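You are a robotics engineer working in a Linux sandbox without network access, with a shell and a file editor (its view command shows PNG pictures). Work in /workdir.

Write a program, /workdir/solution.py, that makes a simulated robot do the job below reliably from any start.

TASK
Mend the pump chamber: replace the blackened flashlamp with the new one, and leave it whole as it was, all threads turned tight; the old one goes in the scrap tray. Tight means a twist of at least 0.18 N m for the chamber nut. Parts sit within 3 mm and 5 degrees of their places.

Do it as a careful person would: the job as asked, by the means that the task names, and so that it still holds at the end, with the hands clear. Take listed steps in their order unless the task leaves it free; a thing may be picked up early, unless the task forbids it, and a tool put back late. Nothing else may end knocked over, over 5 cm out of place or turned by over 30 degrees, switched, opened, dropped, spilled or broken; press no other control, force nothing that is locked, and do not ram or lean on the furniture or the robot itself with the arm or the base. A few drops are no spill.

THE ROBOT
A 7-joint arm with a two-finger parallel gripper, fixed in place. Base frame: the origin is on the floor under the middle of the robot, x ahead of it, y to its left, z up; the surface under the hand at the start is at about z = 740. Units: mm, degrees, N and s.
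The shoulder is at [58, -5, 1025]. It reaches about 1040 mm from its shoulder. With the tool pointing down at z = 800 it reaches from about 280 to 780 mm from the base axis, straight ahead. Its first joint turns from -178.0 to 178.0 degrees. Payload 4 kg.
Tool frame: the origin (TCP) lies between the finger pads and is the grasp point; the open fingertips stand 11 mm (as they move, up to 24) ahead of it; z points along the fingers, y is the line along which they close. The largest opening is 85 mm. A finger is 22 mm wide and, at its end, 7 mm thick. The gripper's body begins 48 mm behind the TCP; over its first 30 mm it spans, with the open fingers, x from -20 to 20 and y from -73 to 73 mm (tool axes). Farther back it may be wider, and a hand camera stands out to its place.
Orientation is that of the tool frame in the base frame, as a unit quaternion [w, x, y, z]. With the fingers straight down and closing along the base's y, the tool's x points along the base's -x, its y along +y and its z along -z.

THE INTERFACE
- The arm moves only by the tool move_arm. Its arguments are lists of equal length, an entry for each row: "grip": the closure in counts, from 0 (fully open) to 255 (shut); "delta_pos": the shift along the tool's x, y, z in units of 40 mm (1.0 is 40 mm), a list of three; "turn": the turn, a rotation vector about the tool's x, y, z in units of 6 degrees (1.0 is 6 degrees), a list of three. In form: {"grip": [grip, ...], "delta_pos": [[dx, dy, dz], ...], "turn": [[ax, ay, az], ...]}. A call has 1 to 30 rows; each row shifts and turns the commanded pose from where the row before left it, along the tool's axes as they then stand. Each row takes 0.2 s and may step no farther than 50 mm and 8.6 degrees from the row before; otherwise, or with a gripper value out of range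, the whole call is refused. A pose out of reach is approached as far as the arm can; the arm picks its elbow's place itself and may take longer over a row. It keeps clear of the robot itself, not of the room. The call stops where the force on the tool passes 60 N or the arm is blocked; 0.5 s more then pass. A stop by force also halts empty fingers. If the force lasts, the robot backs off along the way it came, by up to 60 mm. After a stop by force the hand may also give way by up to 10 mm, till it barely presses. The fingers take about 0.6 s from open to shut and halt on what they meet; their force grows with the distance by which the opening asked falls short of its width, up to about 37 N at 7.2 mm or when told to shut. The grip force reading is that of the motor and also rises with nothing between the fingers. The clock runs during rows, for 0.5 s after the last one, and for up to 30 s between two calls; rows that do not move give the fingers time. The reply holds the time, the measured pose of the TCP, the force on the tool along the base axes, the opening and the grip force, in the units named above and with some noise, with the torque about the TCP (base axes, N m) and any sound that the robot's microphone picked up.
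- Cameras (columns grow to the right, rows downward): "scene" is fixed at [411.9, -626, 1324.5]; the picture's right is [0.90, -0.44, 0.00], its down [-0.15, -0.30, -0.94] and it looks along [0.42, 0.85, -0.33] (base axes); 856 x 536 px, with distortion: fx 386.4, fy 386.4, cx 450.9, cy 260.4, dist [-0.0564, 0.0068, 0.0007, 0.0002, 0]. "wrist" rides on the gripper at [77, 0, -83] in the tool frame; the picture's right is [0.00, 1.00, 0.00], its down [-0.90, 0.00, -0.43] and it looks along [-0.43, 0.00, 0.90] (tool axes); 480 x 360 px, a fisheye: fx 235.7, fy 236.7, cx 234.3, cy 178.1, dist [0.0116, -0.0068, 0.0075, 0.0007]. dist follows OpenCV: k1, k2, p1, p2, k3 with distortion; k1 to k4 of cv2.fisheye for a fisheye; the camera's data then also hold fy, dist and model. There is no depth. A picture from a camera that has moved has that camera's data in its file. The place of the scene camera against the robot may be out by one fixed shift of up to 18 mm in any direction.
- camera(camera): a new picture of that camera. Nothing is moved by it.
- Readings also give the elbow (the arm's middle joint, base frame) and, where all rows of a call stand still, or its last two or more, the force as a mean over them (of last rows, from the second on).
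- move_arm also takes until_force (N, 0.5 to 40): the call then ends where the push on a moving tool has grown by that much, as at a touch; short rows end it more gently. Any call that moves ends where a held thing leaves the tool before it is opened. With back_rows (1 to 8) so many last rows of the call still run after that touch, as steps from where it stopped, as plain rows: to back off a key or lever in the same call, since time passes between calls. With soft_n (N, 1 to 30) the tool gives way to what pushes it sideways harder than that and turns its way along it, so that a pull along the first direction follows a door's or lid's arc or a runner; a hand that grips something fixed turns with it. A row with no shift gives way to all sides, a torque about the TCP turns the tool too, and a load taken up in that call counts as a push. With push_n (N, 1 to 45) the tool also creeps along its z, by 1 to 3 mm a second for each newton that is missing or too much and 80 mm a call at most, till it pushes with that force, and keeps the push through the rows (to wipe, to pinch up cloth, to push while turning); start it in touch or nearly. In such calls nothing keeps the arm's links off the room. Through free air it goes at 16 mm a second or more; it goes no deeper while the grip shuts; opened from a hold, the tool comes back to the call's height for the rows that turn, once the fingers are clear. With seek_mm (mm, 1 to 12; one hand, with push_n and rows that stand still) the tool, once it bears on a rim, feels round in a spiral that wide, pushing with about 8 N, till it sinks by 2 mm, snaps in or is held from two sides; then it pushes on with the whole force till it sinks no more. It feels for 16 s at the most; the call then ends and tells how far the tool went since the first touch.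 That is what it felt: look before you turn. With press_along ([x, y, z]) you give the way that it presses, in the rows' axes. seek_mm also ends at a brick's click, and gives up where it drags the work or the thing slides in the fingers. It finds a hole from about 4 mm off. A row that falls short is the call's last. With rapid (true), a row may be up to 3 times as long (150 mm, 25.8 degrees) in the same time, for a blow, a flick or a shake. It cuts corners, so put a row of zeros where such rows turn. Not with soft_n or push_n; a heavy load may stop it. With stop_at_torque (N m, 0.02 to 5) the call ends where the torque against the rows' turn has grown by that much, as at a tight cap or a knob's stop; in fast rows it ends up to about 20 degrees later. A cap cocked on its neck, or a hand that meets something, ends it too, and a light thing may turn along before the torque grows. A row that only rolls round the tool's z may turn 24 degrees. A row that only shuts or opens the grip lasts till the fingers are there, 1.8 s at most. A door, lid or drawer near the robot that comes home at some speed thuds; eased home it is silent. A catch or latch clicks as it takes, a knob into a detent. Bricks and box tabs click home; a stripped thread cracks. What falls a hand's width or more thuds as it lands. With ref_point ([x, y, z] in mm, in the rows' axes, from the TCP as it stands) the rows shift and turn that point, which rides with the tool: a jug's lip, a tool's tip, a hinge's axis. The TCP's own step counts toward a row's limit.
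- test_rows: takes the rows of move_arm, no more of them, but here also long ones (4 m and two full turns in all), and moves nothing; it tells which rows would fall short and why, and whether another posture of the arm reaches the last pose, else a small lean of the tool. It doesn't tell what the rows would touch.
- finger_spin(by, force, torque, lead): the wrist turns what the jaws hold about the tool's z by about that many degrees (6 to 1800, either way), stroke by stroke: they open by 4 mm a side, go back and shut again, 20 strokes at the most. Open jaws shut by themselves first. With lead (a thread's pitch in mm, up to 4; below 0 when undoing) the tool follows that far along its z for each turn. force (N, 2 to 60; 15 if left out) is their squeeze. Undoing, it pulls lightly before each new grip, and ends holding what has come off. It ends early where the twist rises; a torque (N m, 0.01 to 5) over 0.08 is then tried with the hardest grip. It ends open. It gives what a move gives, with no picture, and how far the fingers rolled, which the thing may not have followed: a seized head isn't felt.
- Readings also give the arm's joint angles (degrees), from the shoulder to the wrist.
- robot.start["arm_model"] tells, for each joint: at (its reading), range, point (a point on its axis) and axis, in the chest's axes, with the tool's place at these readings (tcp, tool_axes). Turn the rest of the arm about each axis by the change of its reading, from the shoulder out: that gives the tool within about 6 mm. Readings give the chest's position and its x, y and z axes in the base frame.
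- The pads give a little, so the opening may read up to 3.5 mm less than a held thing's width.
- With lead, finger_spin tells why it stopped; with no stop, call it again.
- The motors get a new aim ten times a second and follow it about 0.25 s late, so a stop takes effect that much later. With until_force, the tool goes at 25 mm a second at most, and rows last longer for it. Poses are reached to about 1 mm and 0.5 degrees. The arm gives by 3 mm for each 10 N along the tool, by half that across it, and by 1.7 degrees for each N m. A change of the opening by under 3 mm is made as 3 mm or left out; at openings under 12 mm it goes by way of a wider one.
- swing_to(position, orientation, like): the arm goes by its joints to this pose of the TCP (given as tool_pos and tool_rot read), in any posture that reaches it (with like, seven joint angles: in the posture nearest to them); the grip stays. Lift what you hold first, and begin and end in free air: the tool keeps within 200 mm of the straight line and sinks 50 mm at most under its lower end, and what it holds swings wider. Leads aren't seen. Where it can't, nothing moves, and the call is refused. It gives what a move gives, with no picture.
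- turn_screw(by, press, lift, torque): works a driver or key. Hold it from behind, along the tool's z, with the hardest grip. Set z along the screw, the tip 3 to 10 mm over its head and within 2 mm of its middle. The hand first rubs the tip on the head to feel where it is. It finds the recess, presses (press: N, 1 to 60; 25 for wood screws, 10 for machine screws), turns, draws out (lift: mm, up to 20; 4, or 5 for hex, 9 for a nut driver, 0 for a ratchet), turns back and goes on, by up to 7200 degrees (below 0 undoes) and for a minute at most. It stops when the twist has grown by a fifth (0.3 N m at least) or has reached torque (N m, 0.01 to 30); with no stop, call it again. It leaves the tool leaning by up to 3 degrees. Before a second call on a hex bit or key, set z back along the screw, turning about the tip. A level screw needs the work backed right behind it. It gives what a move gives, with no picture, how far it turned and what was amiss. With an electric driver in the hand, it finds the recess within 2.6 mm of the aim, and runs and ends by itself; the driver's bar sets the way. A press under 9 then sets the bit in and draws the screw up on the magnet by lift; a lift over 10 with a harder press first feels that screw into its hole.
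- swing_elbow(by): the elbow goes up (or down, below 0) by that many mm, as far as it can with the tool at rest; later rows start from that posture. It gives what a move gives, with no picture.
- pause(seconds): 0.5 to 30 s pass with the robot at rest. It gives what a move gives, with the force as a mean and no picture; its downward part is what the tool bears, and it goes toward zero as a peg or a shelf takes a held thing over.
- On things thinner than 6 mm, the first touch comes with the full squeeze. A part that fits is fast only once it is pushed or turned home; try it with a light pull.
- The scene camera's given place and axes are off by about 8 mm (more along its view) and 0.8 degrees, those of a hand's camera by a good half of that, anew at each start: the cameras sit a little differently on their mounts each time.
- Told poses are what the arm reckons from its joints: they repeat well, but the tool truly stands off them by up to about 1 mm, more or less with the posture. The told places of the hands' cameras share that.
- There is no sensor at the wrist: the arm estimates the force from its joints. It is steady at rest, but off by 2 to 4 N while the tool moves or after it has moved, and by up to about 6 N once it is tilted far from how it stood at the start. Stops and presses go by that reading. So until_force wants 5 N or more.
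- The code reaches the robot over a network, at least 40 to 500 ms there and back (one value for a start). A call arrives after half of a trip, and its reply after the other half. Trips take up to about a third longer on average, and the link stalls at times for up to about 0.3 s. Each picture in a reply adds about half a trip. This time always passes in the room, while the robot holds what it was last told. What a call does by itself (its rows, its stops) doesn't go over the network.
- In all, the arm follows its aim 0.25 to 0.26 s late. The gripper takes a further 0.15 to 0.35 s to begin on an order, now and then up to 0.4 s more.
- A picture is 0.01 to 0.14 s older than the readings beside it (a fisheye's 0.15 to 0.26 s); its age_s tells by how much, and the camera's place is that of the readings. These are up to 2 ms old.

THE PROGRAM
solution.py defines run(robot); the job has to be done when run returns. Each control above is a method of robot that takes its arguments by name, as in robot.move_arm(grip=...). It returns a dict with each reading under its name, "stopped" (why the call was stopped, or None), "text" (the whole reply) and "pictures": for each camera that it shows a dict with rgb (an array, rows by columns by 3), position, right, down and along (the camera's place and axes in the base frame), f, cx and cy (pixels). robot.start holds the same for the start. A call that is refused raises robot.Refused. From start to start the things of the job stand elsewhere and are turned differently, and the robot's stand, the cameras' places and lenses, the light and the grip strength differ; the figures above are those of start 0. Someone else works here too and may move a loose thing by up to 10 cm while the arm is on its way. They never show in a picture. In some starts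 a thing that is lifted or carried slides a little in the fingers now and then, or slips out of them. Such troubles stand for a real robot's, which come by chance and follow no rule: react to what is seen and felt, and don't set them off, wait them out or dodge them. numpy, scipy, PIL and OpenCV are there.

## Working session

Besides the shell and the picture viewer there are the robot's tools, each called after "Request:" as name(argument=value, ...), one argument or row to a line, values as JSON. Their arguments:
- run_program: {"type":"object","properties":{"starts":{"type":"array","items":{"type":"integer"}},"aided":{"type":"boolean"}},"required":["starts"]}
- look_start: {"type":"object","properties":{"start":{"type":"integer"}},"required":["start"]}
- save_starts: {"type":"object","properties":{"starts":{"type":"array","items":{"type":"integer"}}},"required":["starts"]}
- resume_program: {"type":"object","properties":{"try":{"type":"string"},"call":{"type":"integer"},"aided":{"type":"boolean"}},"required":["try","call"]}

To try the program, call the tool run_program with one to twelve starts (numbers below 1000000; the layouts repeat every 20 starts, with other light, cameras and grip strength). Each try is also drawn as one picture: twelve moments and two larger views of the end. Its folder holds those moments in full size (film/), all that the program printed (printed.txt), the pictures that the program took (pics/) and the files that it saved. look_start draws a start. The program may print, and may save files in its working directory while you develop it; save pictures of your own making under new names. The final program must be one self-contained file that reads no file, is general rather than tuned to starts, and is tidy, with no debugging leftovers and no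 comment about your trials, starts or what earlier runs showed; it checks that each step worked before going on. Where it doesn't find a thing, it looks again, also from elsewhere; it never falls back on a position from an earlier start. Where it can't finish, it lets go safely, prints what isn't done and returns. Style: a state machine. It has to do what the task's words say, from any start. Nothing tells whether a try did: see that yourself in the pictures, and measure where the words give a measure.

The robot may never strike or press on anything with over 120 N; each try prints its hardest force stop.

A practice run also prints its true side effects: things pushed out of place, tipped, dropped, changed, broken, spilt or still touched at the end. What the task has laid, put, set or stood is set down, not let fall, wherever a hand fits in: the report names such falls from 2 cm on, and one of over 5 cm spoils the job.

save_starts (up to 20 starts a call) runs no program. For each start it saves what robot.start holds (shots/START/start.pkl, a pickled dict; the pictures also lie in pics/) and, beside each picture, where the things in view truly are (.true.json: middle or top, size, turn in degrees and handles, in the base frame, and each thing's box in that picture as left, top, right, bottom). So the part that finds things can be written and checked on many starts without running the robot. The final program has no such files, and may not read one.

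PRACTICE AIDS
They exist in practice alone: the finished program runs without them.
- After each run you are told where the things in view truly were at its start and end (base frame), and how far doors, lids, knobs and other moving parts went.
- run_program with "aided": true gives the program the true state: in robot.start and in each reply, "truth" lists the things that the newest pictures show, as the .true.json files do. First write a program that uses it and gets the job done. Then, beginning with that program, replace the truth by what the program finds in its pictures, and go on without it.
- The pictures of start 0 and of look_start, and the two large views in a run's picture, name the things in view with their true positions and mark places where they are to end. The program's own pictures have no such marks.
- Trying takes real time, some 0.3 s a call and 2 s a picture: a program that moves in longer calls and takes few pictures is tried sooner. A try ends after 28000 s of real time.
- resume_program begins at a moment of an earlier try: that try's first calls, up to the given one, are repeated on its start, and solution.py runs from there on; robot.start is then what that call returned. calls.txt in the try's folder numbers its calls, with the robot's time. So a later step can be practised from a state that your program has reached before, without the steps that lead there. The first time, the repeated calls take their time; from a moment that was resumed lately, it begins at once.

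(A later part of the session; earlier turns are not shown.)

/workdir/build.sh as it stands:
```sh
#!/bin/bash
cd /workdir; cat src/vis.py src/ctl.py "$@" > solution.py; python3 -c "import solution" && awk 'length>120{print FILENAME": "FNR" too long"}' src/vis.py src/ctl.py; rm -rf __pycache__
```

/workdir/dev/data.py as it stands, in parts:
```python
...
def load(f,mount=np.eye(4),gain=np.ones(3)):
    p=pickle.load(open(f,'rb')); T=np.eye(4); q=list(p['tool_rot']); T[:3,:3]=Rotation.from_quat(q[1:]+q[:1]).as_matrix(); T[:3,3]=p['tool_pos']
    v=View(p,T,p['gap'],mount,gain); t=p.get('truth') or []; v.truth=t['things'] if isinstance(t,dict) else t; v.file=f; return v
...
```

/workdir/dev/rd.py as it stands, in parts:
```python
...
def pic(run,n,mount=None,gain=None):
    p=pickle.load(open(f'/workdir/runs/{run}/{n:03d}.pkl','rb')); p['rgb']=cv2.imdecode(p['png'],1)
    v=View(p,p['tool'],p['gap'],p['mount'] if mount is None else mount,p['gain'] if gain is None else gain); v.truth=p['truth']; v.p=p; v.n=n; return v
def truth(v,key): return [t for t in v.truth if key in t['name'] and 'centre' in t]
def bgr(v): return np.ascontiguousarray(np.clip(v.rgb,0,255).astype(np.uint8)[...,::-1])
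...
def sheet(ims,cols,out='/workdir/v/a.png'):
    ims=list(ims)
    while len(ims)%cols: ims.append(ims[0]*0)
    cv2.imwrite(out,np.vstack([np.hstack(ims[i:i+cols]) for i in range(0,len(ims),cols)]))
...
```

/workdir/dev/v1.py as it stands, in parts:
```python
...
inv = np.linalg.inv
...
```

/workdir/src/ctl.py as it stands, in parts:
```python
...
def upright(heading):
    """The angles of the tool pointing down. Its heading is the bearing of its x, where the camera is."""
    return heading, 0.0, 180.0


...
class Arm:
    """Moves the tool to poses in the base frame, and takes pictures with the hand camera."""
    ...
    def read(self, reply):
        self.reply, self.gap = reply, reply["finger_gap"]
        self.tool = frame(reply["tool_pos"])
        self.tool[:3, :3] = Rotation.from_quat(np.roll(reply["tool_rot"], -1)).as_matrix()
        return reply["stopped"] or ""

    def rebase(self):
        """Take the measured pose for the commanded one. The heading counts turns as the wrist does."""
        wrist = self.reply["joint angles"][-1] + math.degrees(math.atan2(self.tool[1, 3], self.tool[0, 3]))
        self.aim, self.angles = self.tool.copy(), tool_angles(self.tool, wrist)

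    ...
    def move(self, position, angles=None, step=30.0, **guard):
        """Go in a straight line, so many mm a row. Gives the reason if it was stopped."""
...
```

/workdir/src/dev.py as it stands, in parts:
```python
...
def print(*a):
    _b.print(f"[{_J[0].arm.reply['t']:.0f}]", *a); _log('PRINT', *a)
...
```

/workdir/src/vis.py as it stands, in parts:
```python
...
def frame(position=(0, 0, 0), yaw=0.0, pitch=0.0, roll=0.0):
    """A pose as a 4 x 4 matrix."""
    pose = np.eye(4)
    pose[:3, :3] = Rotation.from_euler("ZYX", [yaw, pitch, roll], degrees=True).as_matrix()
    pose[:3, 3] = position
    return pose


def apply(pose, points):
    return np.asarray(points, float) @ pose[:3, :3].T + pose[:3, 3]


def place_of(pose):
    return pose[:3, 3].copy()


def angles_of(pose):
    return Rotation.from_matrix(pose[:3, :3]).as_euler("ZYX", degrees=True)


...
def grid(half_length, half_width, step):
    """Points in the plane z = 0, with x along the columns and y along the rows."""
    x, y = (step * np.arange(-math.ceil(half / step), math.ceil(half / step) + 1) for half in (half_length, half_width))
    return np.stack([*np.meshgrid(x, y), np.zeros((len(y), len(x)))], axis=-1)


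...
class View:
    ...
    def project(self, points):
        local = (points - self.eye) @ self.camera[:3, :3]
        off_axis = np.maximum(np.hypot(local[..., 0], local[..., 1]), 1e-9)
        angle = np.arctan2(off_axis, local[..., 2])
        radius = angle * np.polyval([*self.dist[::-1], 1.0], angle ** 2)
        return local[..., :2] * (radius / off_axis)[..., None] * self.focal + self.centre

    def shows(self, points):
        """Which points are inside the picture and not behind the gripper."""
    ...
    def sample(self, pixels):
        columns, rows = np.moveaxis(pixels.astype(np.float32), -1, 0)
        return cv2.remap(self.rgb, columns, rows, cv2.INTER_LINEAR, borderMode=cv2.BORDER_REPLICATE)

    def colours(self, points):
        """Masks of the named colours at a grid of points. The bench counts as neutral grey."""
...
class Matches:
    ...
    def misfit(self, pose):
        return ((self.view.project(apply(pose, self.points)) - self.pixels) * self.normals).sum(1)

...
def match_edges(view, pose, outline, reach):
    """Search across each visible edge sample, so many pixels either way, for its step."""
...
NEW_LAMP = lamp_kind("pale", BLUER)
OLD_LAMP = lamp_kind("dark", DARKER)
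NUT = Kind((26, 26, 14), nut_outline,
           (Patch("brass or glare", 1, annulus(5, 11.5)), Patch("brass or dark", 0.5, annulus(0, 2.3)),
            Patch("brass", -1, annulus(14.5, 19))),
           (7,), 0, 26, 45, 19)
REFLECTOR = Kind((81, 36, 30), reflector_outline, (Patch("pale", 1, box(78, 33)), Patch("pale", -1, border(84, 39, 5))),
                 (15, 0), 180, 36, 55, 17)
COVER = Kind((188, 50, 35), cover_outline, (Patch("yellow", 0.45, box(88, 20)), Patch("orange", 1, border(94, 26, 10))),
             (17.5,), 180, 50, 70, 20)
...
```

View /workdir/v/a.png

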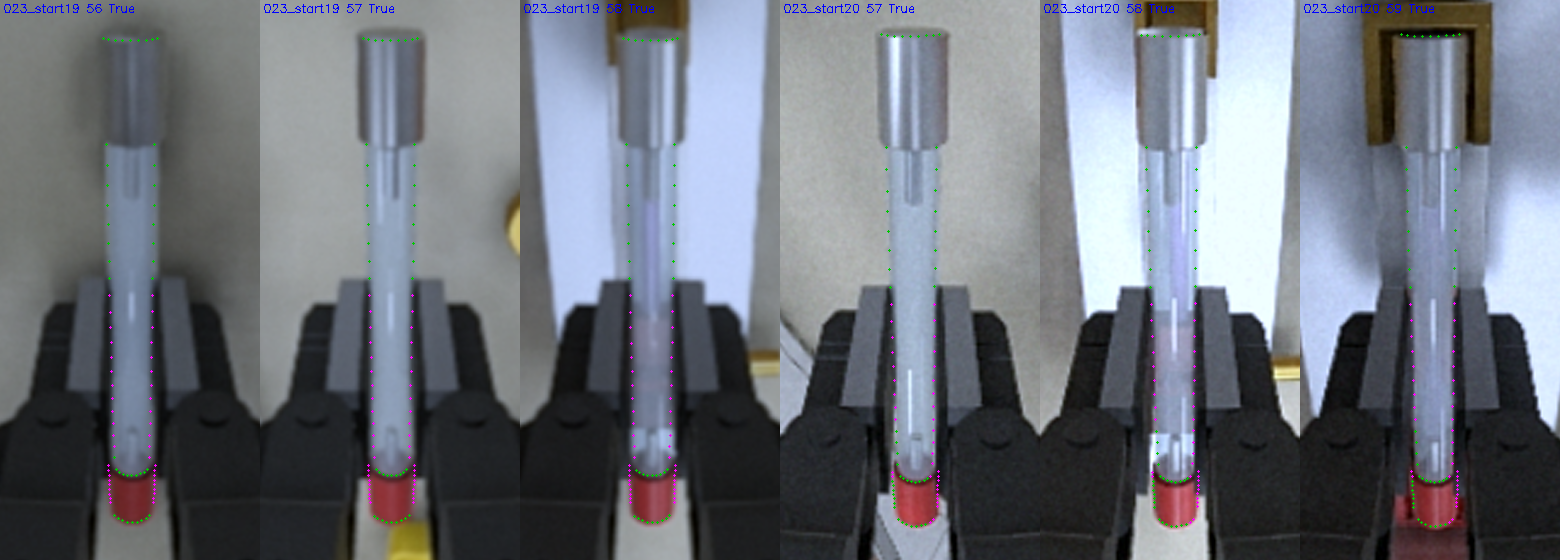

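```bash
cd /workdir/dev && cat > t10.py <<'E'
from rd import *
KEY = {'nut': 'nut', 'cover': 'chamber cover', 'reflector': 'refl', 'old lamp': 'black', 'new lamp': 'new'}
for run in sorted(glob.glob(f'../runs/{sys.argv[1]}_*')):
    run=run.split('/')[-1]; out=[]; worst={}
    for name,n,x,z in re.findall(r'hold ([a-z ]+) #(\d+) \[(\S+), (\S+)\]',open(f'../runs/{run}/log.txt').read()):
        v=pic(run,int(n)); T=truth(v,KEY[name])
        if not T: continue
        t=min(T,key=lambda t:norm(t['centre']-place_of(v.tool))); o=apply(inv(v.tool),np.array(t['centre'])+(0,0,0))
        nominal={'nut':19,'cover':20,'reflector':17}.get(name,19.5)
        if abs(o[0])>1.6 or abs(o[2]-nominal)>2.2 or (t['tilt']>2 and 'lamp' not in name): out.append(f"{name}#{n}({o[0]:.0f},{o[2]:.0f},t{t['tilt']})")
        e=math.hypot(o[0]-float(x),o[2]-float(z)); worst[name]=max(worst.get(name,0),round(e,1))
    print(run,' '.join(out[:12]),worst)
E
python3 t10.py 023; grep -hE "SOUND|left the tool" ../runs/023_*/log.txt | cut -c1-150 | head; grep -E "park|found" ../runs/023_start{17,18,19,24,33}/log.txt | cut -c13-100
```

```text
023_start12 old lamp#52(-2,19,t0) new lamp#58(-2,19,t1) {'nut': 2.2, 'cover': 1.2, 'reflector': 1.5, 'old lamp': 1.7, 'new lamp': 4.9}
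023_start14 nut#26(-2,20,t0) nut#40(-1,23,t0) nut#41(0,23,t0) {'nut': 1.8, 'cover': 1.1, 'reflector': 1.1, 'old lamp': 0.9, 'new lamp': 1.1}
023_start16 reflector#45(-1,19,t0) {'nut': 2.5, 'cover': 0.9, 'reflector': 0.7, 'old lamp': 0.5, 'new lamp': 0.8}
023_start17 nut#21(1,22,t0) nut#22(1,21,t0) {'nut': 1.3}
023_start18 nut#18(0,22,t0) nut#19(0,23,t0) nut#20(0,27,t0) cover#42(0,23,t0) reflector#81(1,19,t0) reflector#82(0,20,t0) {'nut': 1.7, 'cover': 1.0, 'reflector': 1.6, 'old lamp': 1.2, 'new lamp': 15.0}
023_start19 new lamp#81(0,17,t3) new lamp#98(-1,17,t3) new lamp#103(0,17,t8) new lamp#104(0,17,t8) new lamp#105(-0,17,t8) new lamp#106(0,17,t8) new lamp#109(-0,17,t9) new lamp#110(-0,17,t8) new lamp#111(-0,17,t9) new lamp#112(0,17,t9) new lamp#113(-1,17,t9) new lamp#115(0,17,t10) {'nut': 2.5, 'cover': 0.6, 'reflector': 0.7, 'old lamp': 0.9, 'new lamp': 5.7}
023_start20 nut#18(0,22,t0) nut#19(0,22,t0) nut#20(1,22,t0) nut#27(-0,21,t1) {'nut': 1.5, 'cover': 0.7, 'reflector': 1.0, 'old lamp': 0.7, 'new lamp': 0.6}
023_start22 nut#25(0,21,t0) {'nut': 1.7, 'cover': 1.0, 'reflector': 0.7, 'old lamp': 0.9, 'new lamp': 0.8}
023_start24  {'nut': 0.5, 'cover': 1.1, 'reflector': 2.7, 'old lamp': 2.9, 'new lamp': 0.4}
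023_start28 cover#48(-0,24,t0) {'nut': 1.3, 'cover': 0.6, 'reflector': 2.0}
023_start31  {'nut': 1.5, 'cover': 0.6, 'reflector': 0.5}
023_start33  {'nut': 1.8, 'cover': 0.9, 'reflector': 2.0, 'old lamp': 0.8, 'new lamp': 0.5}
start17/log.txt:   50.3 found new lamp #12 [139.76, -58.51, 6.0] -5.54 true-est [-0.8, -
start17/log.txt:   57.2 found scrap tray #13 [-137.19, 98.8, 11.0] -82.79 true-est [0.6,
start17/log.txt:   69.8 park nut [-16.0, 92.0, 7.0]
start17/log.txt:  333.9 park nut [-50.0, -80.0, 7.0]
start18/log.txt:   45.2 found new lamp #11 [-56.32, 131.14, 6.0] 133.99 true-est [-0.1, 
start18/log.txt:   51.4 found scrap tray #13 [-272.27, 119.4, 11.0] -67.02 true-est [1.2
start18/log.txt:   55.7 park nut [110.0, 90.0, 7.0]
start18/log.txt:  313.7 park nut [-148.0, 60.0, 7.0]
start18/log.txt:  566.7 park nut [-148.0, 60.0, 7.0]
start18/log.txt:  636.2 park cover [-0.0, -90.0, 17.5]
start18/log.txt:  682.1 park reflector [28.0, 96.0, 15.0]
start18/log.txt:  731.3 found scrap tray #53 [-276.16, 120.16, 11.0] -66.96 true-est [0.
start18/log.txt:  962.6 found nut #94 [173.37, 42.99, 7.0] -60.12 true-est [0.6, -0.4, 0
start19/log.txt:   48.9 found new lamp #11 [62.05, 125.38, 6.0] 80.72 true-est [-0.5, 0.
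start19/log.txt:   56.0 found scrap tray #13 [-215.12, 128.39, 11.0] -102.5 true-est [-0
start19/log.txt:   61.3 park nut [36.0, 76.0, 7.0]
start19/log.txt:  324.7 park nut [-82.0, 92.0, 7.0]
start19/log.txt:  594.3 park cover [0.0, -90.0, 17.5]
start19/log.txt:  646.9 park reflector [-168.0, -52.0, 15.0]
start19/log.txt:  702.5 found scrap tray #47 [-217.96, 129.13, 11.0] -102.52 true-est [-
start19/log.txt:  848.0 park new lamp [0.0, 118.0, 6.0]
start19/log.txt:  946.0 park new lamp [14.0, 118.0, 6.0]
start19/log.txt: 1071.3 found reflector #122 [-226.51, 20.17, 15.0] -93.98 true-est [-1.
start24/log.txt:   50.7 found new lamp #12 [152.29, 28.37, 6.0] -1.7 true-est [-0.1, -0.
start24/log.txt:   61.9 found scrap tray #14 [-182.71, 111.7, 11.0] -73.41 true-est [0.5
start24/log.txt:   66.5 park nut [100.0, -78.0, 7.0]
start24/log.txt:  327.7 park nut [-162.0, 18.0, 7.0]
start24/log.txt:  590.1 park cover [28.0, 102.0, 17.5]
start24/log.txt:  640.0 park reflector [0.0, -82.0, 15.0]
start24/log.txt:  691.4 found scrap tray #48 [-184.14, 112.15, 11.0] -73.4 true-est [0.1
start33/log.txt:   43.4 found new lamp #11 [21.58, 126.23, 6.0] -87.33 true-est [-0.0, 0
start33/log.txt:   49.5 found scrap tray #13 [-261.53, 60.36, 11.0] -98.12 true-est [0.2
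start33/log.txt:   53.7 park nut [36.0, 74.0, 7.0]
start33/log.txt:  312.8 park nut [-26.0, 74.0, 7.0]
start33/log.txt:  570.3 park cover [0.0, -90.0, 17.5]
start33/log.txt:  617.2 park reflector [-108.0, 96.0, 15.0]
start33/log.txt:  666.4 found scrap tray #47 [-264.43, 60.64, 11.0] -98.05 true-est [-0.
```

```bash
cd /workdir && for s in 12 14 18 20; do echo "== $s"; awk '/STATE -> SET_NUT/{f=1} f' runs/023_start$s/log.txt | grep -E "spin|felt|tighten -?[0-9]|sees (approach|transfer) nut seated" | sed -E 's/^ *[0-9.]+ //; s/sees (approach|transfer).*yaw (-?[0-9]+).*/y\2/; s/tighten (\S+).*/T\1/; s/spin (\S+) \(.(.{0,9}).*, ([0-9.]+)\).*/spin[\2]\3/; s/felt \S+ /h/' | tr '\n' ' '; echo; done; grep -m3 "grasp\|TWIST" runs/023_start12/log.txt
```

```text
== 12
y17 y17 y17 spin[']940.0 spin[']940.0 spin[the twist]279.0 spin[the twist]71.0 spin[']38.0 h74.9 y56 y56 y56 spin[']930.0 spin[']930.0 spin[the twist]328.0 spin[']80.0 h74.7 y13 y13 T-0.11 y40 y40 T0.08 y1 y1 T-0.01 y39 y39 T0.01 y0 y0 T-0.02 y37 y37 T0.13 y-1 y-1 T0.06 y36 y36 T0.23 y-2 y-2 T0.06 y-4 y-4 T0.05 y-5 y-5 T0.1 
== 14
y177 y177 y177 spin[']920.0 spin[']920.0 spin[the twist]330.0 spin[']98.0 h75.2 y144 y144 y144 spin[']900.0 spin[']900.0 spin[']468.0 h75.3 y174 y174 T-0.01 y129 y129 T0.1 y161 y161 T-0.05 y128 y128 T0.03 y160 y160 T0.01 y126 y126 T0.13 y159 y159 T-0.01 y125 y125 T0.15 y158 y158 T0.03 y123 y123 T0.12 y158 y158 T-0.04 y122 y122 T0.11 y157 y157 T0.02 y121 y121 T0.13 
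== 18
y5 y5 y5 spin[']950.0 spin[']950.0 spin[the twist]263.0 spin[']105.0 h75.2 y180 y180 y180 spin[']930.0 spin[']930.0 spin[the twist]334.0 spin[']74.0 h74.9 y-7 y-7 T0.16 y165 y165 T0.05 y-12 y-12 T0.05 y163 y163 T0.03 y-13 y-13 T0.12 y162 y162 T0.16 y-15 y-15 T0.02 y161 y161 T0.11 y-16 y-16 T0.02 y160 y160 T0.03 y-17 y-17 T0.06 y159 y159 T0.0 y-18 y-18 T-0.06 y158 y158 T-0.05 
== 20
y38 y38 y38 spin[']950.0 spin[']950.0 spin[the twist]274.0 spin[']94.0 h74.9 y99 y99 y99 spin[']930.0 spin[']930.0 spin[the twist]311.0 spin[']97.0 h75.0 y35 y35 T0.02 y84 y84 T0.12 y22 y22 T-0.05 y83 y83 T0.13 y21 y21 T0.08 y82 y82 T0.24 y20 y20 T0.02 y19 y19 T0.08 y18 y18 T0.04 y17 y17 T0.13 
```

```bash
cd /workdir/dev && cat > t11.py <<'E'
from rd import *
for run in sys.argv[1:]:
    L=open(f'../runs/{run}/log.txt').read(); L=L[L.index('-> SET_NUT'):]
    A=[[],[]]
    for t,n in re.findall(r'([0-9.]+) [^\n]*#(\d+)',L):
        v=pic(run,int(n))
        for T in truth(v,'nut'):
            if T['centre'][2]>800: 
                k=int(T['centre'][1]>v.p['chamber'][1,3]); s=f"{T['yaw']:.0f}@{T['centre'][2]-800:.0f}"
                if not A[k] or A[k][-1][2]!=s: A[k].append([t,t,s])
                else: A[k][-1][1]=t
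    print(run)
    for a in A: print('  ',' '.join(f'{float(x):.0f}-{float(y):.0f}:{s}' for x,y,s in a))
E
python3 t11.py 023_start{12,14,16,18,20,22}; grep -E "spin|felt" ../runs/023_start20/log.txt | tail -10 | cut -c1-140
```

```text
023_start12
   926-926:17@34 928-928:17@35 935-949:17@14 1187-1455:13@8 1499-1554:1@8 1598-1655:0@8 1699-1756:-1@8 1800-1858:-2@8 1904-1908:-4@8 1954-1959:-5@8
   1204-1207:56@34 1214-1227:56@14 1450-1503:40@8 1549-1603:39@8 1650-1704:37@8 1752-1805:36@8 1853-1959:34@8
023_start14
   1016-1019:177@35 1025-1038:177@14 1251-1503:174@8 1544-1596:161@8 1638-1691:160@8 1732-1787:159@8 1828-1981:158@8 2023-2081:157@8 2122-2126:156@8
   1267-1270:144@35 1277-1289:144@14 1498-1549:129@8 1592-1642:128@8 1687-1737:126@8 1783-1832:125@8 1876-1929:123@8 1977-2027:122@8 2076-2081:120@8 2122-2126:121@8
023_start16
   884-884:37@35 886-886:37@33 893-905:37@14 1152-1430:32@8 1473-1525:19@8 1572-1577:17@8 1619-1623:18@8 1664-1718:16@8 1762-1864:15@8
   1168-1170:-56@35 1177-1190:-56@14 1426-1477:-71@8 1520-1577:-73@8 1619-1668:-75@8 1714-1766:-76@8 1811-1815:-77@8 1857-1864:-79@8
023_start18
   982-982:35@34 985-985:5@34 991-1002:5@14 1221-1481:-7@8 1521-1572:-12@8 1614-1664:-13@8 1704-1757:-15@8 1797-1848:-16@8 1888-1938:-17@8 1978-2029:-18@8 2069-2073:-19@8
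   1237-1237:179@35 1239-1239:180@35 1246-1257:180@14 1477-1525:165@8 1568-1619:163@8 1660-1708:162@8 1752-1801:161@8 1843-1892:160@8 1934-1983:159@8 2025-2073:158@8
023_start20
   841-843:38@34 850-861:38@14 1078-1328:35@8 1368-1417:22@8 1456-1505:21@8 1544-1593:20@8 1637-1641:19@8 1683-1687:18@8 1729-1733:17@8
   1093-1093:99@35 1096-1096:99@36 1102-1114:99@14 1324-1372:84@8 1413-1460:83@8 1501-1548:82@8 1589-1733:80@8
023_start22
   986-989:178@34 996-1010:178@14 1232-1509:173@8 1554-1718:160@8 1763-1823:159@8 1871-1876:158@8 1923-1928:157@8 1975-1980:155@8
   1250-1253:79@35 1261-1274:79@14 1504-1559:62@8 1608-1664:60@8 1713-1768:59@8 1818-1928:57@8 1975-1980:58@8
  930.6 spin 1080.0 ('', 950.0) [439.6, -101.0, 832.4] 38.4 0.0
 1004.9 spin 1080.0 ('', 950.0) [439.7, -101.3, 829.8] 38.4 0.1
 1043.6 spin 368.0 ('the twist at the wrist rose to the torque asked for', 274.0) [439.3, -100.6, 829.3] 38.4 0.1
 1062.8 spin 94.0 ('', 94.0) [439.7, -101.2, 828.4] 38.4 0.1
 1074.4 felt 814.8 74.9
 1183.0 spin 1080.0 ('', 930.0) [439.6, 61.1, 831.7] 38.4 0.1
 1256.8 spin 1080.0 ('', 930.0) [439.6, 60.8, 829.1] 38.8 0.0
 1296.3 spin 408.0 ('the twist at the wrist rose to the torque asked for', 311.0) [439.7, 60.9, 829.1] 38.4 0.1
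 1309.1 spin 97.0 ('', 97.0) [439.7, 61.8, 827.3] 38.4 0.1
 1320.6 felt 814.9 75.0
```

```bash
cd /workdir/dev && tail -22 ../runs/023_start28/log.txt | head -8 | cut -c1-150; cat > t8.py <<'E'
from rd import *
ims=[]
for run,n in [('023_start17',n) for n in (14,15,16)]:
    v=pic(run,n); ch=v.p['chamber']
    pts=apply(ch,grid(240,180,1)); im=np.clip(v.sample(v.project(pts)),0,255).astype(np.uint8)[...,::-1]
    m=v.colours(pts)['bench']
    ims+=[cv2.resize(bgr(v),(481,361)),im,np.dstack([m*255]*3).astype(np.uint8)]
    print(ch[:3,3],v.p['gain'],im[100,240],im[280,240])
sheet(ims,3)
E
python3 t8.py
```

```text
  749.5 hold reflector #55 [-1.87, 19.07] pitch 0.29 z 102.92 None true-est [-0.4, -0.8, 1.8] yaw -90.0 tilt 0
  762.5 touch True [0.57, -1.87, 6.02] [1.2, -0.7, 1.8]
  762.5 hold reflector #56 [-1.87, 19.07] pitch 0.29 z 14.02 None true-est [0.2, -0.9, 1.7] yaw -90.0 tilt 0
  762.5 lower reflector True dz -0.98
  769.7 sees transfer reflector loose #57 True q 0.99 shift [0.83, -3.27] true-est [-0.1, 0.5, 0.7] yaw -90.0 tilt 0
  769.7 STATE -> READ_POLARITY
  775.1 STATE -> SCRAP_OLD_LAMP
  778.0 PRINT Another go to lay the old lamp in the scrap tray: the pose is out of reach
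[440.47  30.49 740.1 ] [0.9  1.   1.29] [190 182 176] [200 193 190]
[440.47  30.49 740.1 ] [0.9  1.   1.29] [173 167 163] [185 178 174]
[440.47  30.49 740.1 ] [0.9  1.   1.29] [181 173 168] [187 180 178]
```

View /workdir/v/a.png

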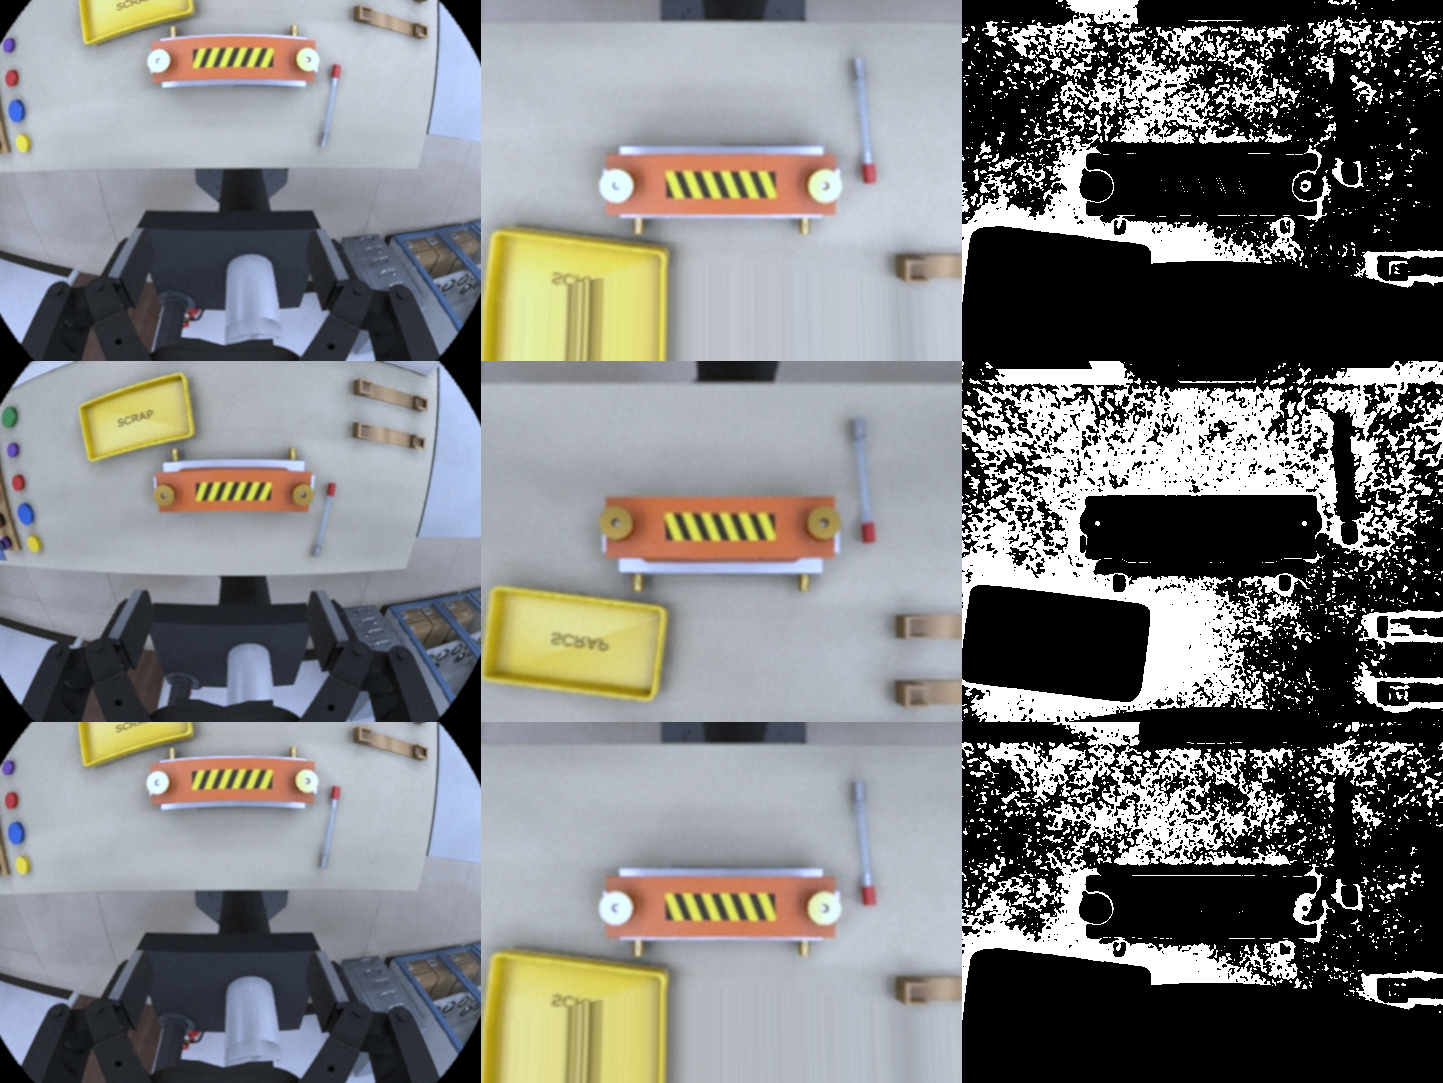

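```bash
cd /workdir/dev && cat > t12.py <<'E'
from rd import *
for run in sorted(glob.glob('../runs/023_*')):
    N=len(glob.glob(run+'/*.pkl')); run=run.split('/')[-1]; R=[]
    for n in range(10,min(N,100)+1):
        v=pic(run,n,gain=np.ones(3)); pts=apply(v.p['chamber'],grid(150,140,4)); c=v.sample(v.project(pts))[v.shows(pts)]+1
        if len(c)<800: continue
        r=c[:,1:2]/c; m=np.median(r,0)
        ok=norm(r-(m if not R else R[0][:3]),axis=1)<0.1
        R.append(np.r_[np.median(r[ok],0),np.median(c[ok,1])])
        if n==10: first=m
    R=np.array(R); print(run[4:],'used',v.p['gain'][::2],'ratio med',first[::2],'clean',R[0,::2],'R',np.percentile(R[:,0],[2,50,98]),'B',np.percentile(R[:,2],[2,50,98]),'G',np.percentile(R[:,3],[2,98]).round())
E
python3 t12.py
```

```text
start12 used [0.94 1.16] ratio med [0.96 1.16] clean [0.96 1.16] R [0.95 0.96 0.96] B [1.15 1.16 1.17] G [131. 204.]
start14 used [0.89 1.25] ratio med [0.91 1.25] clean [0.91 1.25] R [0.91 0.91 0.91] B [1.25 1.25 1.27] G [141. 202.]
start16 used [0.96 1.16] ratio med [0.98 1.16] clean [0.98 1.15] R [0.97 0.98 0.98] B [1.15 1.16 1.17] G [123. 193.]
start17 used [0.9  1.29] ratio med [0.92 1.24] clean [0.93 1.23] R [0.92 0.93 0.93] B [1.23 1.23 1.25] G [151. 198.]
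start18 used [0.93 1.18] ratio med [0.94 1.18] clean [0.94 1.18] R [0.94 0.94 0.94] B [1.17 1.18 1.19] G [139. 208.]
start19 used [0.91 1.2 ] ratio med [0.93 1.2 ] clean [0.93 1.2 ] R [0.93 0.93 0.93] B [1.19 1.2  1.22] G [119. 166.]
start20 used [0.94 1.16] ratio med [0.96 1.16] clean [0.96 1.16] R [0.95 0.96 0.96] B [1.15 1.16 1.18] G [124. 193.]
start22 used [0.9  1.19] ratio med [0.92 1.19] clean [0.92 1.19] R [0.91 0.92 0.92] B [1.18 1.19 1.21] G [125. 194.]
start24 used [0.93 1.2 ] ratio med [0.96 1.19] clean [0.96 1.18] R [0.96 0.96 0.96] B [1.18 1.19 1.19] G [142. 206.]
start28 used [0.92 1.2 ] ratio med [0.94 1.2 ] clean [0.94 1.2 ] R [0.93 0.94 0.94] B [1.2  1.2  1.22] G [153. 207.]
start31 used [0.94 1.18] ratio med [0.95 1.18] clean [0.95 1.18] R [0.95 0.95 0.96] B [1.18 1.18 1.19] G [140. 213.]
start33 used [0.93 1.19] ratio med [0.94 1.19] clean [0.94 1.19] R [0.94 0.94 0.94] B [1.19 1.19 1.2 ] G [135. 201.]
```

```bash
cd /workdir && awk '$2>772 && $2<783' runs/023_start28/calls.txt; cat > dev/x3.py <<'E'
def run(robot):
    a=Arm(robot)
    def show(tag,s): print(tag,s,np.round(place_of(a.tool),1),np.round(angles_of(a.tool),1),np.round(a.reply['joint angles']))
    show('0','')
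    show('1',a.move(np.array([624,389,889.3]),upright(-90),35)); print(a.reply['text'][:300])
    show('2',a.move(np.array([600,354,889.3]),upright(0),35))
    show('3',a.move(np.array([624,354,853]),upright(-83),35))
    show('4',a.move(np.array([624,354,800]),upright(-83),35))
    show('5',a.move(np.array([540,80,860]),upright(-90),35))
    show('6',a.move(np.array([624,354,853]),upright(-107),35))
    show('7',a.move(np.array([500,354,853]),upright(-120),35))
    show('8',a.move(np.array([660,80,860]),upright(0),35))
    show('9',a.move(np.array([660,80,860]),upright(175),35))
E
./build.sh dev/x3.py
```

```text
221 773.4 s move_arm
222 775.1 s move_arm
223 775.2 s camera
224 778.0 s move_arm
225 779.7 s move_arm
226 780.9 s move_arm
227 781.6 s move_arm
```

Request:
resume_program(
  try="023_start28",
  call=222,
  aided=true,
)

```text
start 28: the program ran to its end; ended at 795 s after 9 calls; force stops 0; side effects: none; picture: runs/024_start28/film.png
truly, at the start (base frame, mm): new flashlamp middle [650.0, 23.0, 746.0], turned 147.0 degrees; chamber cover middle [540.0, 80.0, 783.0], turned -90.0 degrees; chamber nut middle [540.0, 161.0, 808.0], turned -90.0 degrees; chamber nut middle [540.0, -1.0, 808.0], turned -90.0 degrees; scrap tray top [624.0, 354.0, 744.0], turned -83.0 degrees
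truly, at the end (base frame, mm): new flashlamp middle [650.0, 23.0, 746.0], turned 147.0 degrees; ceramic reflector middle [637.0, 125.0, 755.0], turned -90.0 degrees; chamber cover middle [450.0, 80.0, 757.0], turned -90.0 degrees; chamber nut middle [615.0, 212.0, 747.0], turned 143.0 degrees; chamber nut middle [614.0, -49.0, 747.0], turned 180.0 degrees; blackened flashlamp middle [540.0, 80.0, 780.0], turned -90.0 degrees; scrap tray top [624.0, 354.0, 744.0], turned -83.0 degrees; pump chamber leaflet middle [845.0, -32.0, 873.0], turned -90.0 degrees; scrap tray middle [624.0, 354.0, 751.0], turned -83.0 degrees; blue cage plate middle [1012.0, 90.0, 745.0], turned 90.0 degrees; microscope leaflet middle [851.0, 410.0, 873.0], turned 90.0 degrees; purple lens cap middle [637.0, 492.0, 746.0], turned -90.0 degrees; green lens cap middle [701.0, 492.0, 746.0], turned -90.0 degrees; red lens cap middle [573.0, 492.0, 746.0], turned -90.0 degrees
0  [504.8  80.8 889. ] [ -0.3  -0.2 179.7] [146. -57.  98. 101.  59.  78. -61.]
1 the pose is out of reach [576.4 267.4 889.5] [-54.8   0.2 179.6] [ 175.  -70.   94.   71.   69.   93. -120.]
t: 777.5
tool_pos: [576.4, 267.4, 889.5]
tool_rot: [0.002, 0.888, -0.46, -0.003]
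ft_force: [0.6, 0.9, 0.3]
torque: [-0.25, 0.04, 0.13]
finger_gap: 85.3
grasp_force: 0.0
joint angles: [175.4, -69.6, 94.3, 70.6, 69.1, 93.1, -120.5]
elbow: [452.0, -18.9, 1176.8]
out of reach, approached as far as the a
2 the pose is out of reach [577.6 267.6 889.3] [-54.2   0.  179.6] [ 176.  -70.   94.   70.   69.   93. -120.]
3 the pose is out of reach [579.1 267.  889.1] [-5.470e+01  1.000e-01  1.799e+02] [ 175.  -70.   94.   71.   69.   93. -120.]
4 the pose is out of reach [580.6 267.3 887.6] [ -55.5    0.4 -180. ] [ 175.  -70.   94.   70.   69.   92. -121.]
5  [540.3  80.4 860.4] [-89.8   0.  180. ] [ 148.  -66.   96.   96.   66.   83. -150.]
6 the pose is out of reach [597.1 263.4 855.1] [-101.8    0.2  180. ] [ 175.  -73.   96.   69.   72.   91. -166.]
7 the pose is out of reach [595.1 265.5 855.3] [-1.022e+02  1.000e-01 -1.799e+02] [ 176.  -73.   96.   70.   72.   91. -166.]
8  [659.   79.  859.8] [  -0.2    0.2 -179.9] [158. -78.  86.  67.  80.  98. -46.]
9  [659.1  79.2 859.7] [174.8   0.3 179.8] [158. -80.  83.  68.  84. 100. 128.]
```

```bash
cd /workdir && python3 - <<'E'
import pickle,glob,json,numpy as np
for n in range(20):
    s=pickle.load(open(f'shots/{n}/start.pkl','rb'))
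    print(n,np.round(s['joint angles']).astype(int).tolist(), np.round(s['elbow']).astype(int).tolist(), np.round(s['tool_pos']).astype(int).tolist(), s['chest position'])
E
```

```text
0 [-22, 35, -55, 78, 29, 80, 147] [280, -95, 1371] [538, 78, 1013] [0.0, 0.0, 1024.6]
1 [-12, 27, 32, 75, -14, 82, -136] [249, -48, 1398] [478, -259, 1044] [-0.1, 0.2, 1024.7]
2 [-1, 13, 28, 85, -6, 84, -150] [157, -9, 1434] [431, -159, 1088] [-0.2, 0.0, 1024.8]
3 [43, 16, -3, 90, 1, 74, 134] [148, 74, 1430] [351, 297, 1032] [-0.1, -0.2, 1024.9]
4 [18, 26, 47, 84, -19, 78, -150] [240, 50, 1402] [512, -96, 1028] [0.0, 0.1, 1024.7]
5 [-4, 13, 26, 88, -6, 80, -150] [159, -13, 1433] [430, -163, 1066] [-0.1, -0.1, 1024.9]
6 [-8, 29, 36, 80, -17, 77, -136] [262, -35, 1392] [485, -244, 1008] [0.0, -0.1, 1024.9]
7 [20, 24, 50, 85, -19, 79, -150] [230, 55, 1406] [500, -96, 1035] [-0.1, -0.0, 1024.9]
8 [-11, 26, -50, 83, 20, 80, 141] [236, -43, 1405] [473, 157, 1045] [0.1, 0.0, 1024.6]
9 [-5, 14, 33, 81, -7, 88, -143] [161, -15, 1433] [416, -199, 1112] [-0.2, -0.1, 1024.9]
10 [48, 12, 1, 80, 0, 87, 133] [125, 64, 1436] [334, 298, 1111] [-0.1, -0.0, 1024.9]
11 [-4, 12, 36, 84, -7, 86, -141] [148, -12, 1436] [395, -206, 1107] [0.1, -0.0, 1024.8]
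12 [-5, 28, 38, 76, -17, 82, -138] [258, -25, 1395] [493, -230, 1041] [-0.1, -0.1, 1024.7]
13 [10, 15, -27, 79, 7, 88, 143] [163, 12, 1433] [412, 204, 1111] [-0.1, -0.1, 1024.7]
14 [0, 29, 41, 81, -19, 77, -138] [269, -8, 1390] [503, -206, 1008] [-0.0, 0.1, 1024.9]
15 [-36, 19, 9, 84, -3, 78, -135] [168, -85, 1423] [390, -297, 1045] [0.3, 0.0, 1024.8]
16 [14, 28, 44, 77, -19, 82, -150] [257, 40, 1395] [531, -110, 1042] [-0.0, 0.0, 1024.8]
17 [-8, 27, 35, 72, -15, 86, -139] [250, -34, 1399] [490, -236, 1063] [-0.0, -0.2, 1024.8]
18 [-8, 29, 35, 79, -17, 77, -137] [265, -34, 1391] [493, -237, 1008] [0.0, -0.1, 1024.6]
19 [1, 11, 33, 84, -6, 86, -149] [143, -5, 1437] [414, -163, 1107] [0.0, 0.0, 1024.8]
```

```bash
cd /workdir && cat > dev/x3.py <<'E'
def run(robot):
    a=Arm(robot); C=np.array([t for t in robot.start['truth'] if 'cover' in t['name']][0]['centre']); C[2]=740
    def show(tag,s=''): print(tag,s,round(a.reply['t']),np.round(a.reply['joint angles']).astype(int).tolist(),round(a.reply['elbow'][2]))
    def to(o,h): return a.move(C+o,upright(h),35)
    show('a',to((0,0,170),90)); show('b',to((-30,0,112),0)); show('c',to((0,0,170),-90))
    for i in range(3):
        show('p1',to((-102,0,250),0)); to((-17,0,250),0); to((0,-81,112),-90); to((0,-81,100),0); to((0,-81,112),-90); show('p2',to((90,-130,112),-90))
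    r=robot.swing_elbow(by=200); a.read(r); a.rebase(); show('elbow',r['stopped']); print(r['tool_pos'],C+(90,-130,112))
    show('p1',to((-102,0,250),0)); show('p1',to((-17,0,250),0))
    r=robot.swing_to(position=a.reply['tool_pos'],orientation=a.reply['tool_rot'],like=[0,30,0,90,0,70,0]); a.read(r); a.rebase(); show('swing',r['stopped']); print(r['tool_pos'])
E
./build.sh dev/x3.py
```

```text
(no output)
```

Request:
run_program(
  starts=[28,20],
  aided=true,
)

```text
start 28: the program ran to its end; ended at 76 s after 25 calls; force stops 0; side effects: none; picture: runs/025_start28/film.png
truly, at the start (base frame, mm): new flashlamp middle [650.0, 23.0, 746.0], turned 147.0 degrees; chamber cover middle [540.0, 80.0, 783.0], turned -90.0 degrees; chamber nut middle [540.0, 161.0, 808.0], turned -90.0 degrees; chamber nut middle [540.0, -1.0, 808.0], turned -90.0 degrees; scrap tray top [624.0, 354.0, 744.0], turned -83.0 degrees
truly, at the end (base frame, mm): new flashlamp middle [650.0, 23.0, 746.0], turned 147.0 degrees; chamber cover middle [540.0, 80.0, 783.0], turned -90.0 degrees; chamber nut middle [540.0, 161.0, 808.0], turned -90.0 degrees; chamber nut middle [540.0, -1.0, 808.0], turned -90.0 degrees; scrap tray top [624.0, 354.0, 744.0], turned -83.0 degrees; pump chamber leaflet middle [845.0, -32.0, 873.0], turned -90.0 degrees; scrap tray middle [624.0, 354.0, 751.0], turned -83.0 degrees
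a  4 [156, -41, 127, 92, 35, 65, 53] 1346
b  7 [161, -39, 139, 102, 31, 52, -35] 1355
c  11 [162, -36, 139, 92, 27, 62, -120] 1366
p1  14 [138, -31, 102, 103, 32, 73, -44] 1390
p2  28 [153, -51, 141, 76, 32, 64, -105] 1294
p1  32 [138, -30, 103, 103, 32, 72, -44] 1391
p2  45 [153, -51, 142, 76, 32, 64, -105] 1294
p1  49 [138, -30, 103, 103, 31, 72, -43] 1391
p2  63 [154, -50, 142, 76, 31, 64, -104] 1296
elbow None 64 [160, -48, 156, 75, 20, 61, -97] 1311
[629.7, -49.5, 851.7] [630. -50. 852.]
p1  68 [141, -26, 111, 102, 26, 70, -37] 1406
p1  69 [151, -37, 117, 87, 33, 77, -37] 1366
swing None 76 [10, 25, 0, 86, 0, 70, -10] 1407
[523.8, 80.0, 989.6]

start 20: the program ran to its end; ended at 76 s after 26 calls; force stops 0; side effects: none; picture: runs/025_start20/film.png
truly, at the start (base frame, mm): new flashlamp middle [567.0, -98.0, 746.0], turned 57.0 degrees; chamber cover middle [440.0, -20.0, 783.0], turned -90.0 degrees; chamber nut middle [440.0, 61.0, 808.0], turned -90.0 degrees; chamber nut middle [440.0, -101.0, 808.0], turned -90.0 degrees; scrap tray top [435.0, 219.0, 744.0], turned -53.0 degrees; pump chamber leaflet middle [743.0, -136.0, 873.0], turned -92.0 degrees
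truly, at the end (base frame, mm): new flashlamp middle [567.0, -98.0, 746.0], turned 57.0 degrees; chamber cover middle [440.0, -20.0, 783.0], turned -90.0 degrees; chamber nut middle [440.0, 61.0, 808.0], turned -90.0 degrees; chamber nut middle [440.0, -101.0, 808.0], turned -90.0 degrees; scrap tray top [435.0, 219.0, 744.0], turned -53.0 degrees; scrap tray middle [435.0, 219.0, 751.0], turned -53.0 degrees; pump chamber leaflet middle [743.0, -136.0, 873.0], turned -92.0 degrees
a  9 [-13, 20, -13, 110, 6, 50, 87] 1420
b  13 [3, 23, 9, 121, -5, 37, 9] 1412
c  16 [23, 21, 35, 112, -16, 52, -70] 1415
p1  20 [18, -1, 22, 118, 0, 62, 4] 1446
p2  34 [6, 41, 39, 94, -30, 56, -46] 1340
p1  37 [19, 0, 23, 118, 0, 62, 4] 1446
p2  51 [5, 41, 38, 94, -29, 56, -47] 1342
p1  54 [19, -1, 23, 118, 0, 62, 4] 1446
p2  68 [6, 41, 39, 94, -30, 56, -47] 1340
elbow None 70 [-3, 38, 24, 94, -18, 52, -57] 1355
[530.3, -150.1, 852.2] [ 530. -150.  852.]
p1  73 [1, 0, 6, 118, 0, 63, 5] 1446
p1  75 [1, 11, 6, 105, -1, 64, 5] 1438
swing None 76 [-16, 12, -16, 104, 4, 64, 0] 1437
[422.9, -19.5, 990.2]
```

Request:
save_starts(
  starts=[21,22,23,24,25,26,27,28,29,30,31,32,33,34,35,36,37,38,39,40],
)

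```text
shots/21: start.pkl, pics/000_scene.true.json, pics/000_wrist.true.json
shots/22: start.pkl, pics/000_scene.true.json, pics/000_wrist.true.json
shots/23: start.pkl, pics/000_scene.true.json, pics/000_wrist.true.json
shots/24: start.pkl, pics/000_scene.true.json, pics/000_wrist.true.json
shots/25: start.pkl, pics/000_scene.true.json, pics/000_wrist.true.json
shots/26: start.pkl, pics/000_scene.true.json, pics/000_wrist.true.json
shots/27: start.pkl, pics/000_scene.true.json, pics/000_wrist.true.json
shots/28: start.pkl, pics/000_scene.true.json, pics/000_wrist.true.json
shots/29: start.pkl, pics/000_scene.true.json, pics/000_wrist.true.json
shots/30: start.pkl, pics/000_scene.true.json, pics/000_wrist.true.json
shots/31: start.pkl, pics/000_scene.true.json, pics/000_wrist.true.json
shots/32: start.pkl, pics/000_scene.true.json, pics/000_wrist.true.json
shots/33: start.pkl, pics/000_scene.true.json, pics/000_wrist.true.json
shots/34: start.pkl, pics/000_scene.true.json, pics/000_wrist.true.json
shots/35: start.pkl, pics/000_scene.true.json, pics/000_wrist.true.json
shots/36: start.pkl, pics/000_scene.true.json, pics/000_wrist.true.json
shots/37: start.pkl, pics/000_scene.true.json, pics/000_wrist.true.json
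shots/38: start.pkl, pics/000_scene.true.json, pics/000_wrist.true.json
shots/39: start.pkl, pics/000_scene.true.json, pics/000_wrist.true.json
shots/40: start.pkl, pics/000_scene.true.json, pics/000_wrist.true.json
```

```bash
cd /workdir && python3 - <<'E'
import pickle,glob,json,numpy as np
for n in range(21,41):
    s=pickle.load(open(f'shots/{n}/start.pkl','rb'))
    print(n,np.round(s['joint angles']).astype(int).tolist(), np.round(s['tool_pos']).astype(int).tolist())
E
```

```text
21 [-28, 26, -66, 81, 23, 88, 144] [460, 100, 1087]
22 [3, 12, 19, 84, -4, 84, -164] [453, -80, 1093]
23 [-5, 20, -41, 79, 13, 86, 144] [451, 169, 1090]
24 [-2, 12, 20, 85, -4, 83, -157] [442, -126, 1088]
25 [-43, 38, -92, 84, 38, 95, 136] [458, 38, 1083]
26 [7, 26, -30, 80, 13, 78, 142] [479, 209, 1029]
27 [-9, 25, -46, 85, 18, 78, 142] [467, 163, 1037]
28 [121, -37, 80, 89, 36, 97, 142] [440, -11, 1096]
29 [46, 17, 0, 93, 0, 70, 133] [346, 303, 1011]
30 [2, 16, 40, 87, -10, 81, -141] [425, -194, 1069]
31 [15, 15, -26, 80, 6, 86, 139] [397, 232, 1102]
32 [-7, 27, 35, 74, -15, 84, -139] [493, -228, 1052]
33 [57, 16, -3, 90, 1, 74, 120] [272, 360, 1034]
34 [56, 22, 1, 81, 0, 78, 125] [324, 379, 1040]
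35 [123, -45, 81, 93, 44, 94, 139] [458, -30, 1045]
36 [-19, 20, 25, 77, -8, 85, -136] [425, -265, 1081]
37 [43, 21, -4, 85, 1, 74, 134] [378, 321, 1024]
38 [-45, 34, -87, 80, 34, 96, 143] [459, 20, 1107]
39 [12, 15, 38, 94, -10, 75, -153] [445, -112, 1035]
40 [4, 15, -30, 81, 7, 86, 147] [423, 180, 1100]
```

```bash
cd /workdir/dev && cat > t13.py <<'E'
from rd import *
from collections import defaultdict
KEY = {'nut': ('nut',NUT), 'cover': ('chamber cover',COVER), 'reflector': ('refl',REFLECTOR), 'old lamp': ('black',OLD_LAMP), 'new lamp': ('new',NEW_LAMP)}
rng=np.random.default_rng(0); D=[]
for run in sorted(glob.glob(f'../runs/023_*'))+['../runs/020_start15']:
    run=run.split('/')[-1]; cnt=defaultdict(int)
    for name,n in re.findall(r'hold ([a-z ]+) #(\d+)',open(f'../runs/{run}/log.txt').read()):
        v=pic(run,int(n)); T=truth(v,KEY[name][0]); kind=KEY[name][1]; cnt[name]+=1
        if not T or cnt[name]>12: continue
        t=min(T,key=lambda t:norm(t['centre']-place_of(v.tool)))
        if t['tilt']>2: continue
        ch=v.p['chamber'][:3,3]; off=ch-np.round(ch,-1)
        o=apply(inv(v.tool),np.array(t['centre'])+off)
        back=kind.period and frame(yaw=t['yaw'])[:3,0]@v.tool[:3,0]<0
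        zs=np.arange(-9,12.1,0.5)
        sc=[]
        for z in zs:
            pose=v.tool@frame((o[0],0,o[2]+z),180*bool(back),roll=180)
            m=match_edges(v,pose,kind.outline,3); e=m.misfit(pose)
            sc.append((m.shares*np.exp(-(e/1.3)**2)).sum())
        D.append((run,n,name,bool(back),np.array(sc)))
pickle.dump(D,open('holds.pkl','wb'))
E
python3 t13.py; cat > t14.py <<'E'
import pickle,numpy as np
from collections import defaultdict
D=pickle.load(open('holds.pkl','rb')); zs=np.arange(-9,12.1,0.5)
for margin in (0.1,0.15,0.2):
  print('margin',margin)
  R=defaultdict(lambda:defaultdict(list))
  for run,n,name,back,sc in D:
    for slide in (0,3,5,8):
        i=int((9-slide)*2); s=sc[i:i+25]; k=np.argmax(s); est=k/2 if s[k]>s[:3].max()+margin else 0
        R[name+('B' if back and 'lamp' in name else '')][slide].append(abs(est-slide)>2)
  for k in R: print(' ',k,len(R[k][0]),{s:int(sum(v)) for s,v in R[k].items()})
M=defaultdict(list)
for run,n,name,back,sc in D: M[name+('B' if back and 'lamp' in name else '')].append(sc)
for k,v in M.items(): print(k,np.round(np.mean(v,0)[::2]*100).astype(int).tolist())
E
python3 t14.py
```

```text
Traceback (most recent call last):
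  File "/workdir/dev/t13.py", line 8, in <module>
    v=pic(run,int(n)); T=truth(v,KEY[name][0]); kind=KEY[name][1]; cnt[name]+=1
                                 ~~~^^^^^^
KeyError: 'new lamp loose'
Traceback (most recent call last):
  File "/workdir/dev/t14.py", line 3, in <module>
    D=pickle.load(open('holds.pkl','rb')); zs=np.arange(-9,12.1,0.5)
                  ~~~~^^^^^^^^^^^^^^^^^^
FileNotFoundError: [Errno 2] No such file or directory: 'holds.pkl'
```

```bash
cd /workdir/dev && sed -i "s/r'hold (/r' hold (/" t13.py && python3 t13.py && python3 t14.py
```

```text
margin 0.1
  nut 120 {0: 0, 3: 1, 5: 0, 8: 0}
  cover 66 {0: 0, 3: 3, 5: 0, 8: 0}
  reflector 68 {0: 0, 3: 2, 5: 0, 8: 0}
  old lamp 24 {0: 0, 3: 8, 5: 4, 8: 4}
  new lamp 15 {0: 0, 3: 1, 5: 1, 8: 1}
  new lampB 8 {0: 0, 3: 0, 5: 0, 8: 0}
margin 0.15
  nut 120 {0: 0, 3: 1, 5: 0, 8: 0}
  cover 66 {0: 0, 3: 7, 5: 0, 8: 0}
  reflector 68 {0: 0, 3: 7, 5: 2, 8: 0}
  old lamp 24 {0: 0, 3: 15, 5: 8, 8: 5}
  new lamp 15 {0: 0, 3: 5, 5: 1, 8: 1}
  new lampB 8 {0: 0, 3: 1, 5: 0, 8: 0}
margin 0.2
  nut 120 {0: 0, 3: 5, 5: 0, 8: 0}
  cover 66 {0: 0, 3: 13, 5: 0, 8: 0}
  reflector 68 {0: 0, 3: 17, 5: 2, 8: 0}
  old lamp 24 {0: 0, 3: 20, 5: 12, 8: 7}
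  new lamp 15 {0: 0, 3: 9, 5: 7, 8: 3}
  new lampB 8 {0: 0, 3: 1, 5: 0, 8: 0}
nut [10, 9, 9, 9, 11, 12, 15, 30, 61, 79, 54, 26, 13, 9, 9, 8, 9, 14, 23, 27, 26, 22]
cover [4, 6, 9, 12, 16, 22, 33, 48, 69, 77, 61, 43, 29, 20, 15, 13, 11, 9, 7, 6, 5, 3]
reflector [1, 2, 4, 5, 8, 15, 25, 38, 58, 66, 49, 36, 27, 19, 14, 10, 7, 6, 4, 4, 3, 3]
old lamp [38, 41, 43, 45, 48, 50, 53, 58, 67, 66, 59, 53, 49, 45, 42, 39, 36, 34, 31, 29, 27, 24]
new lamp [31, 34, 36, 38, 38, 39, 41, 45, 56, 62, 58, 51, 46, 42, 40, 39, 37, 35, 34, 33, 32, 31]
new lampB [13, 15, 17, 20, 23, 27, 30, 41, 62, 63, 47, 39, 38, 37, 35, 35, 37, 37, 33, 31, 30, 29]
```

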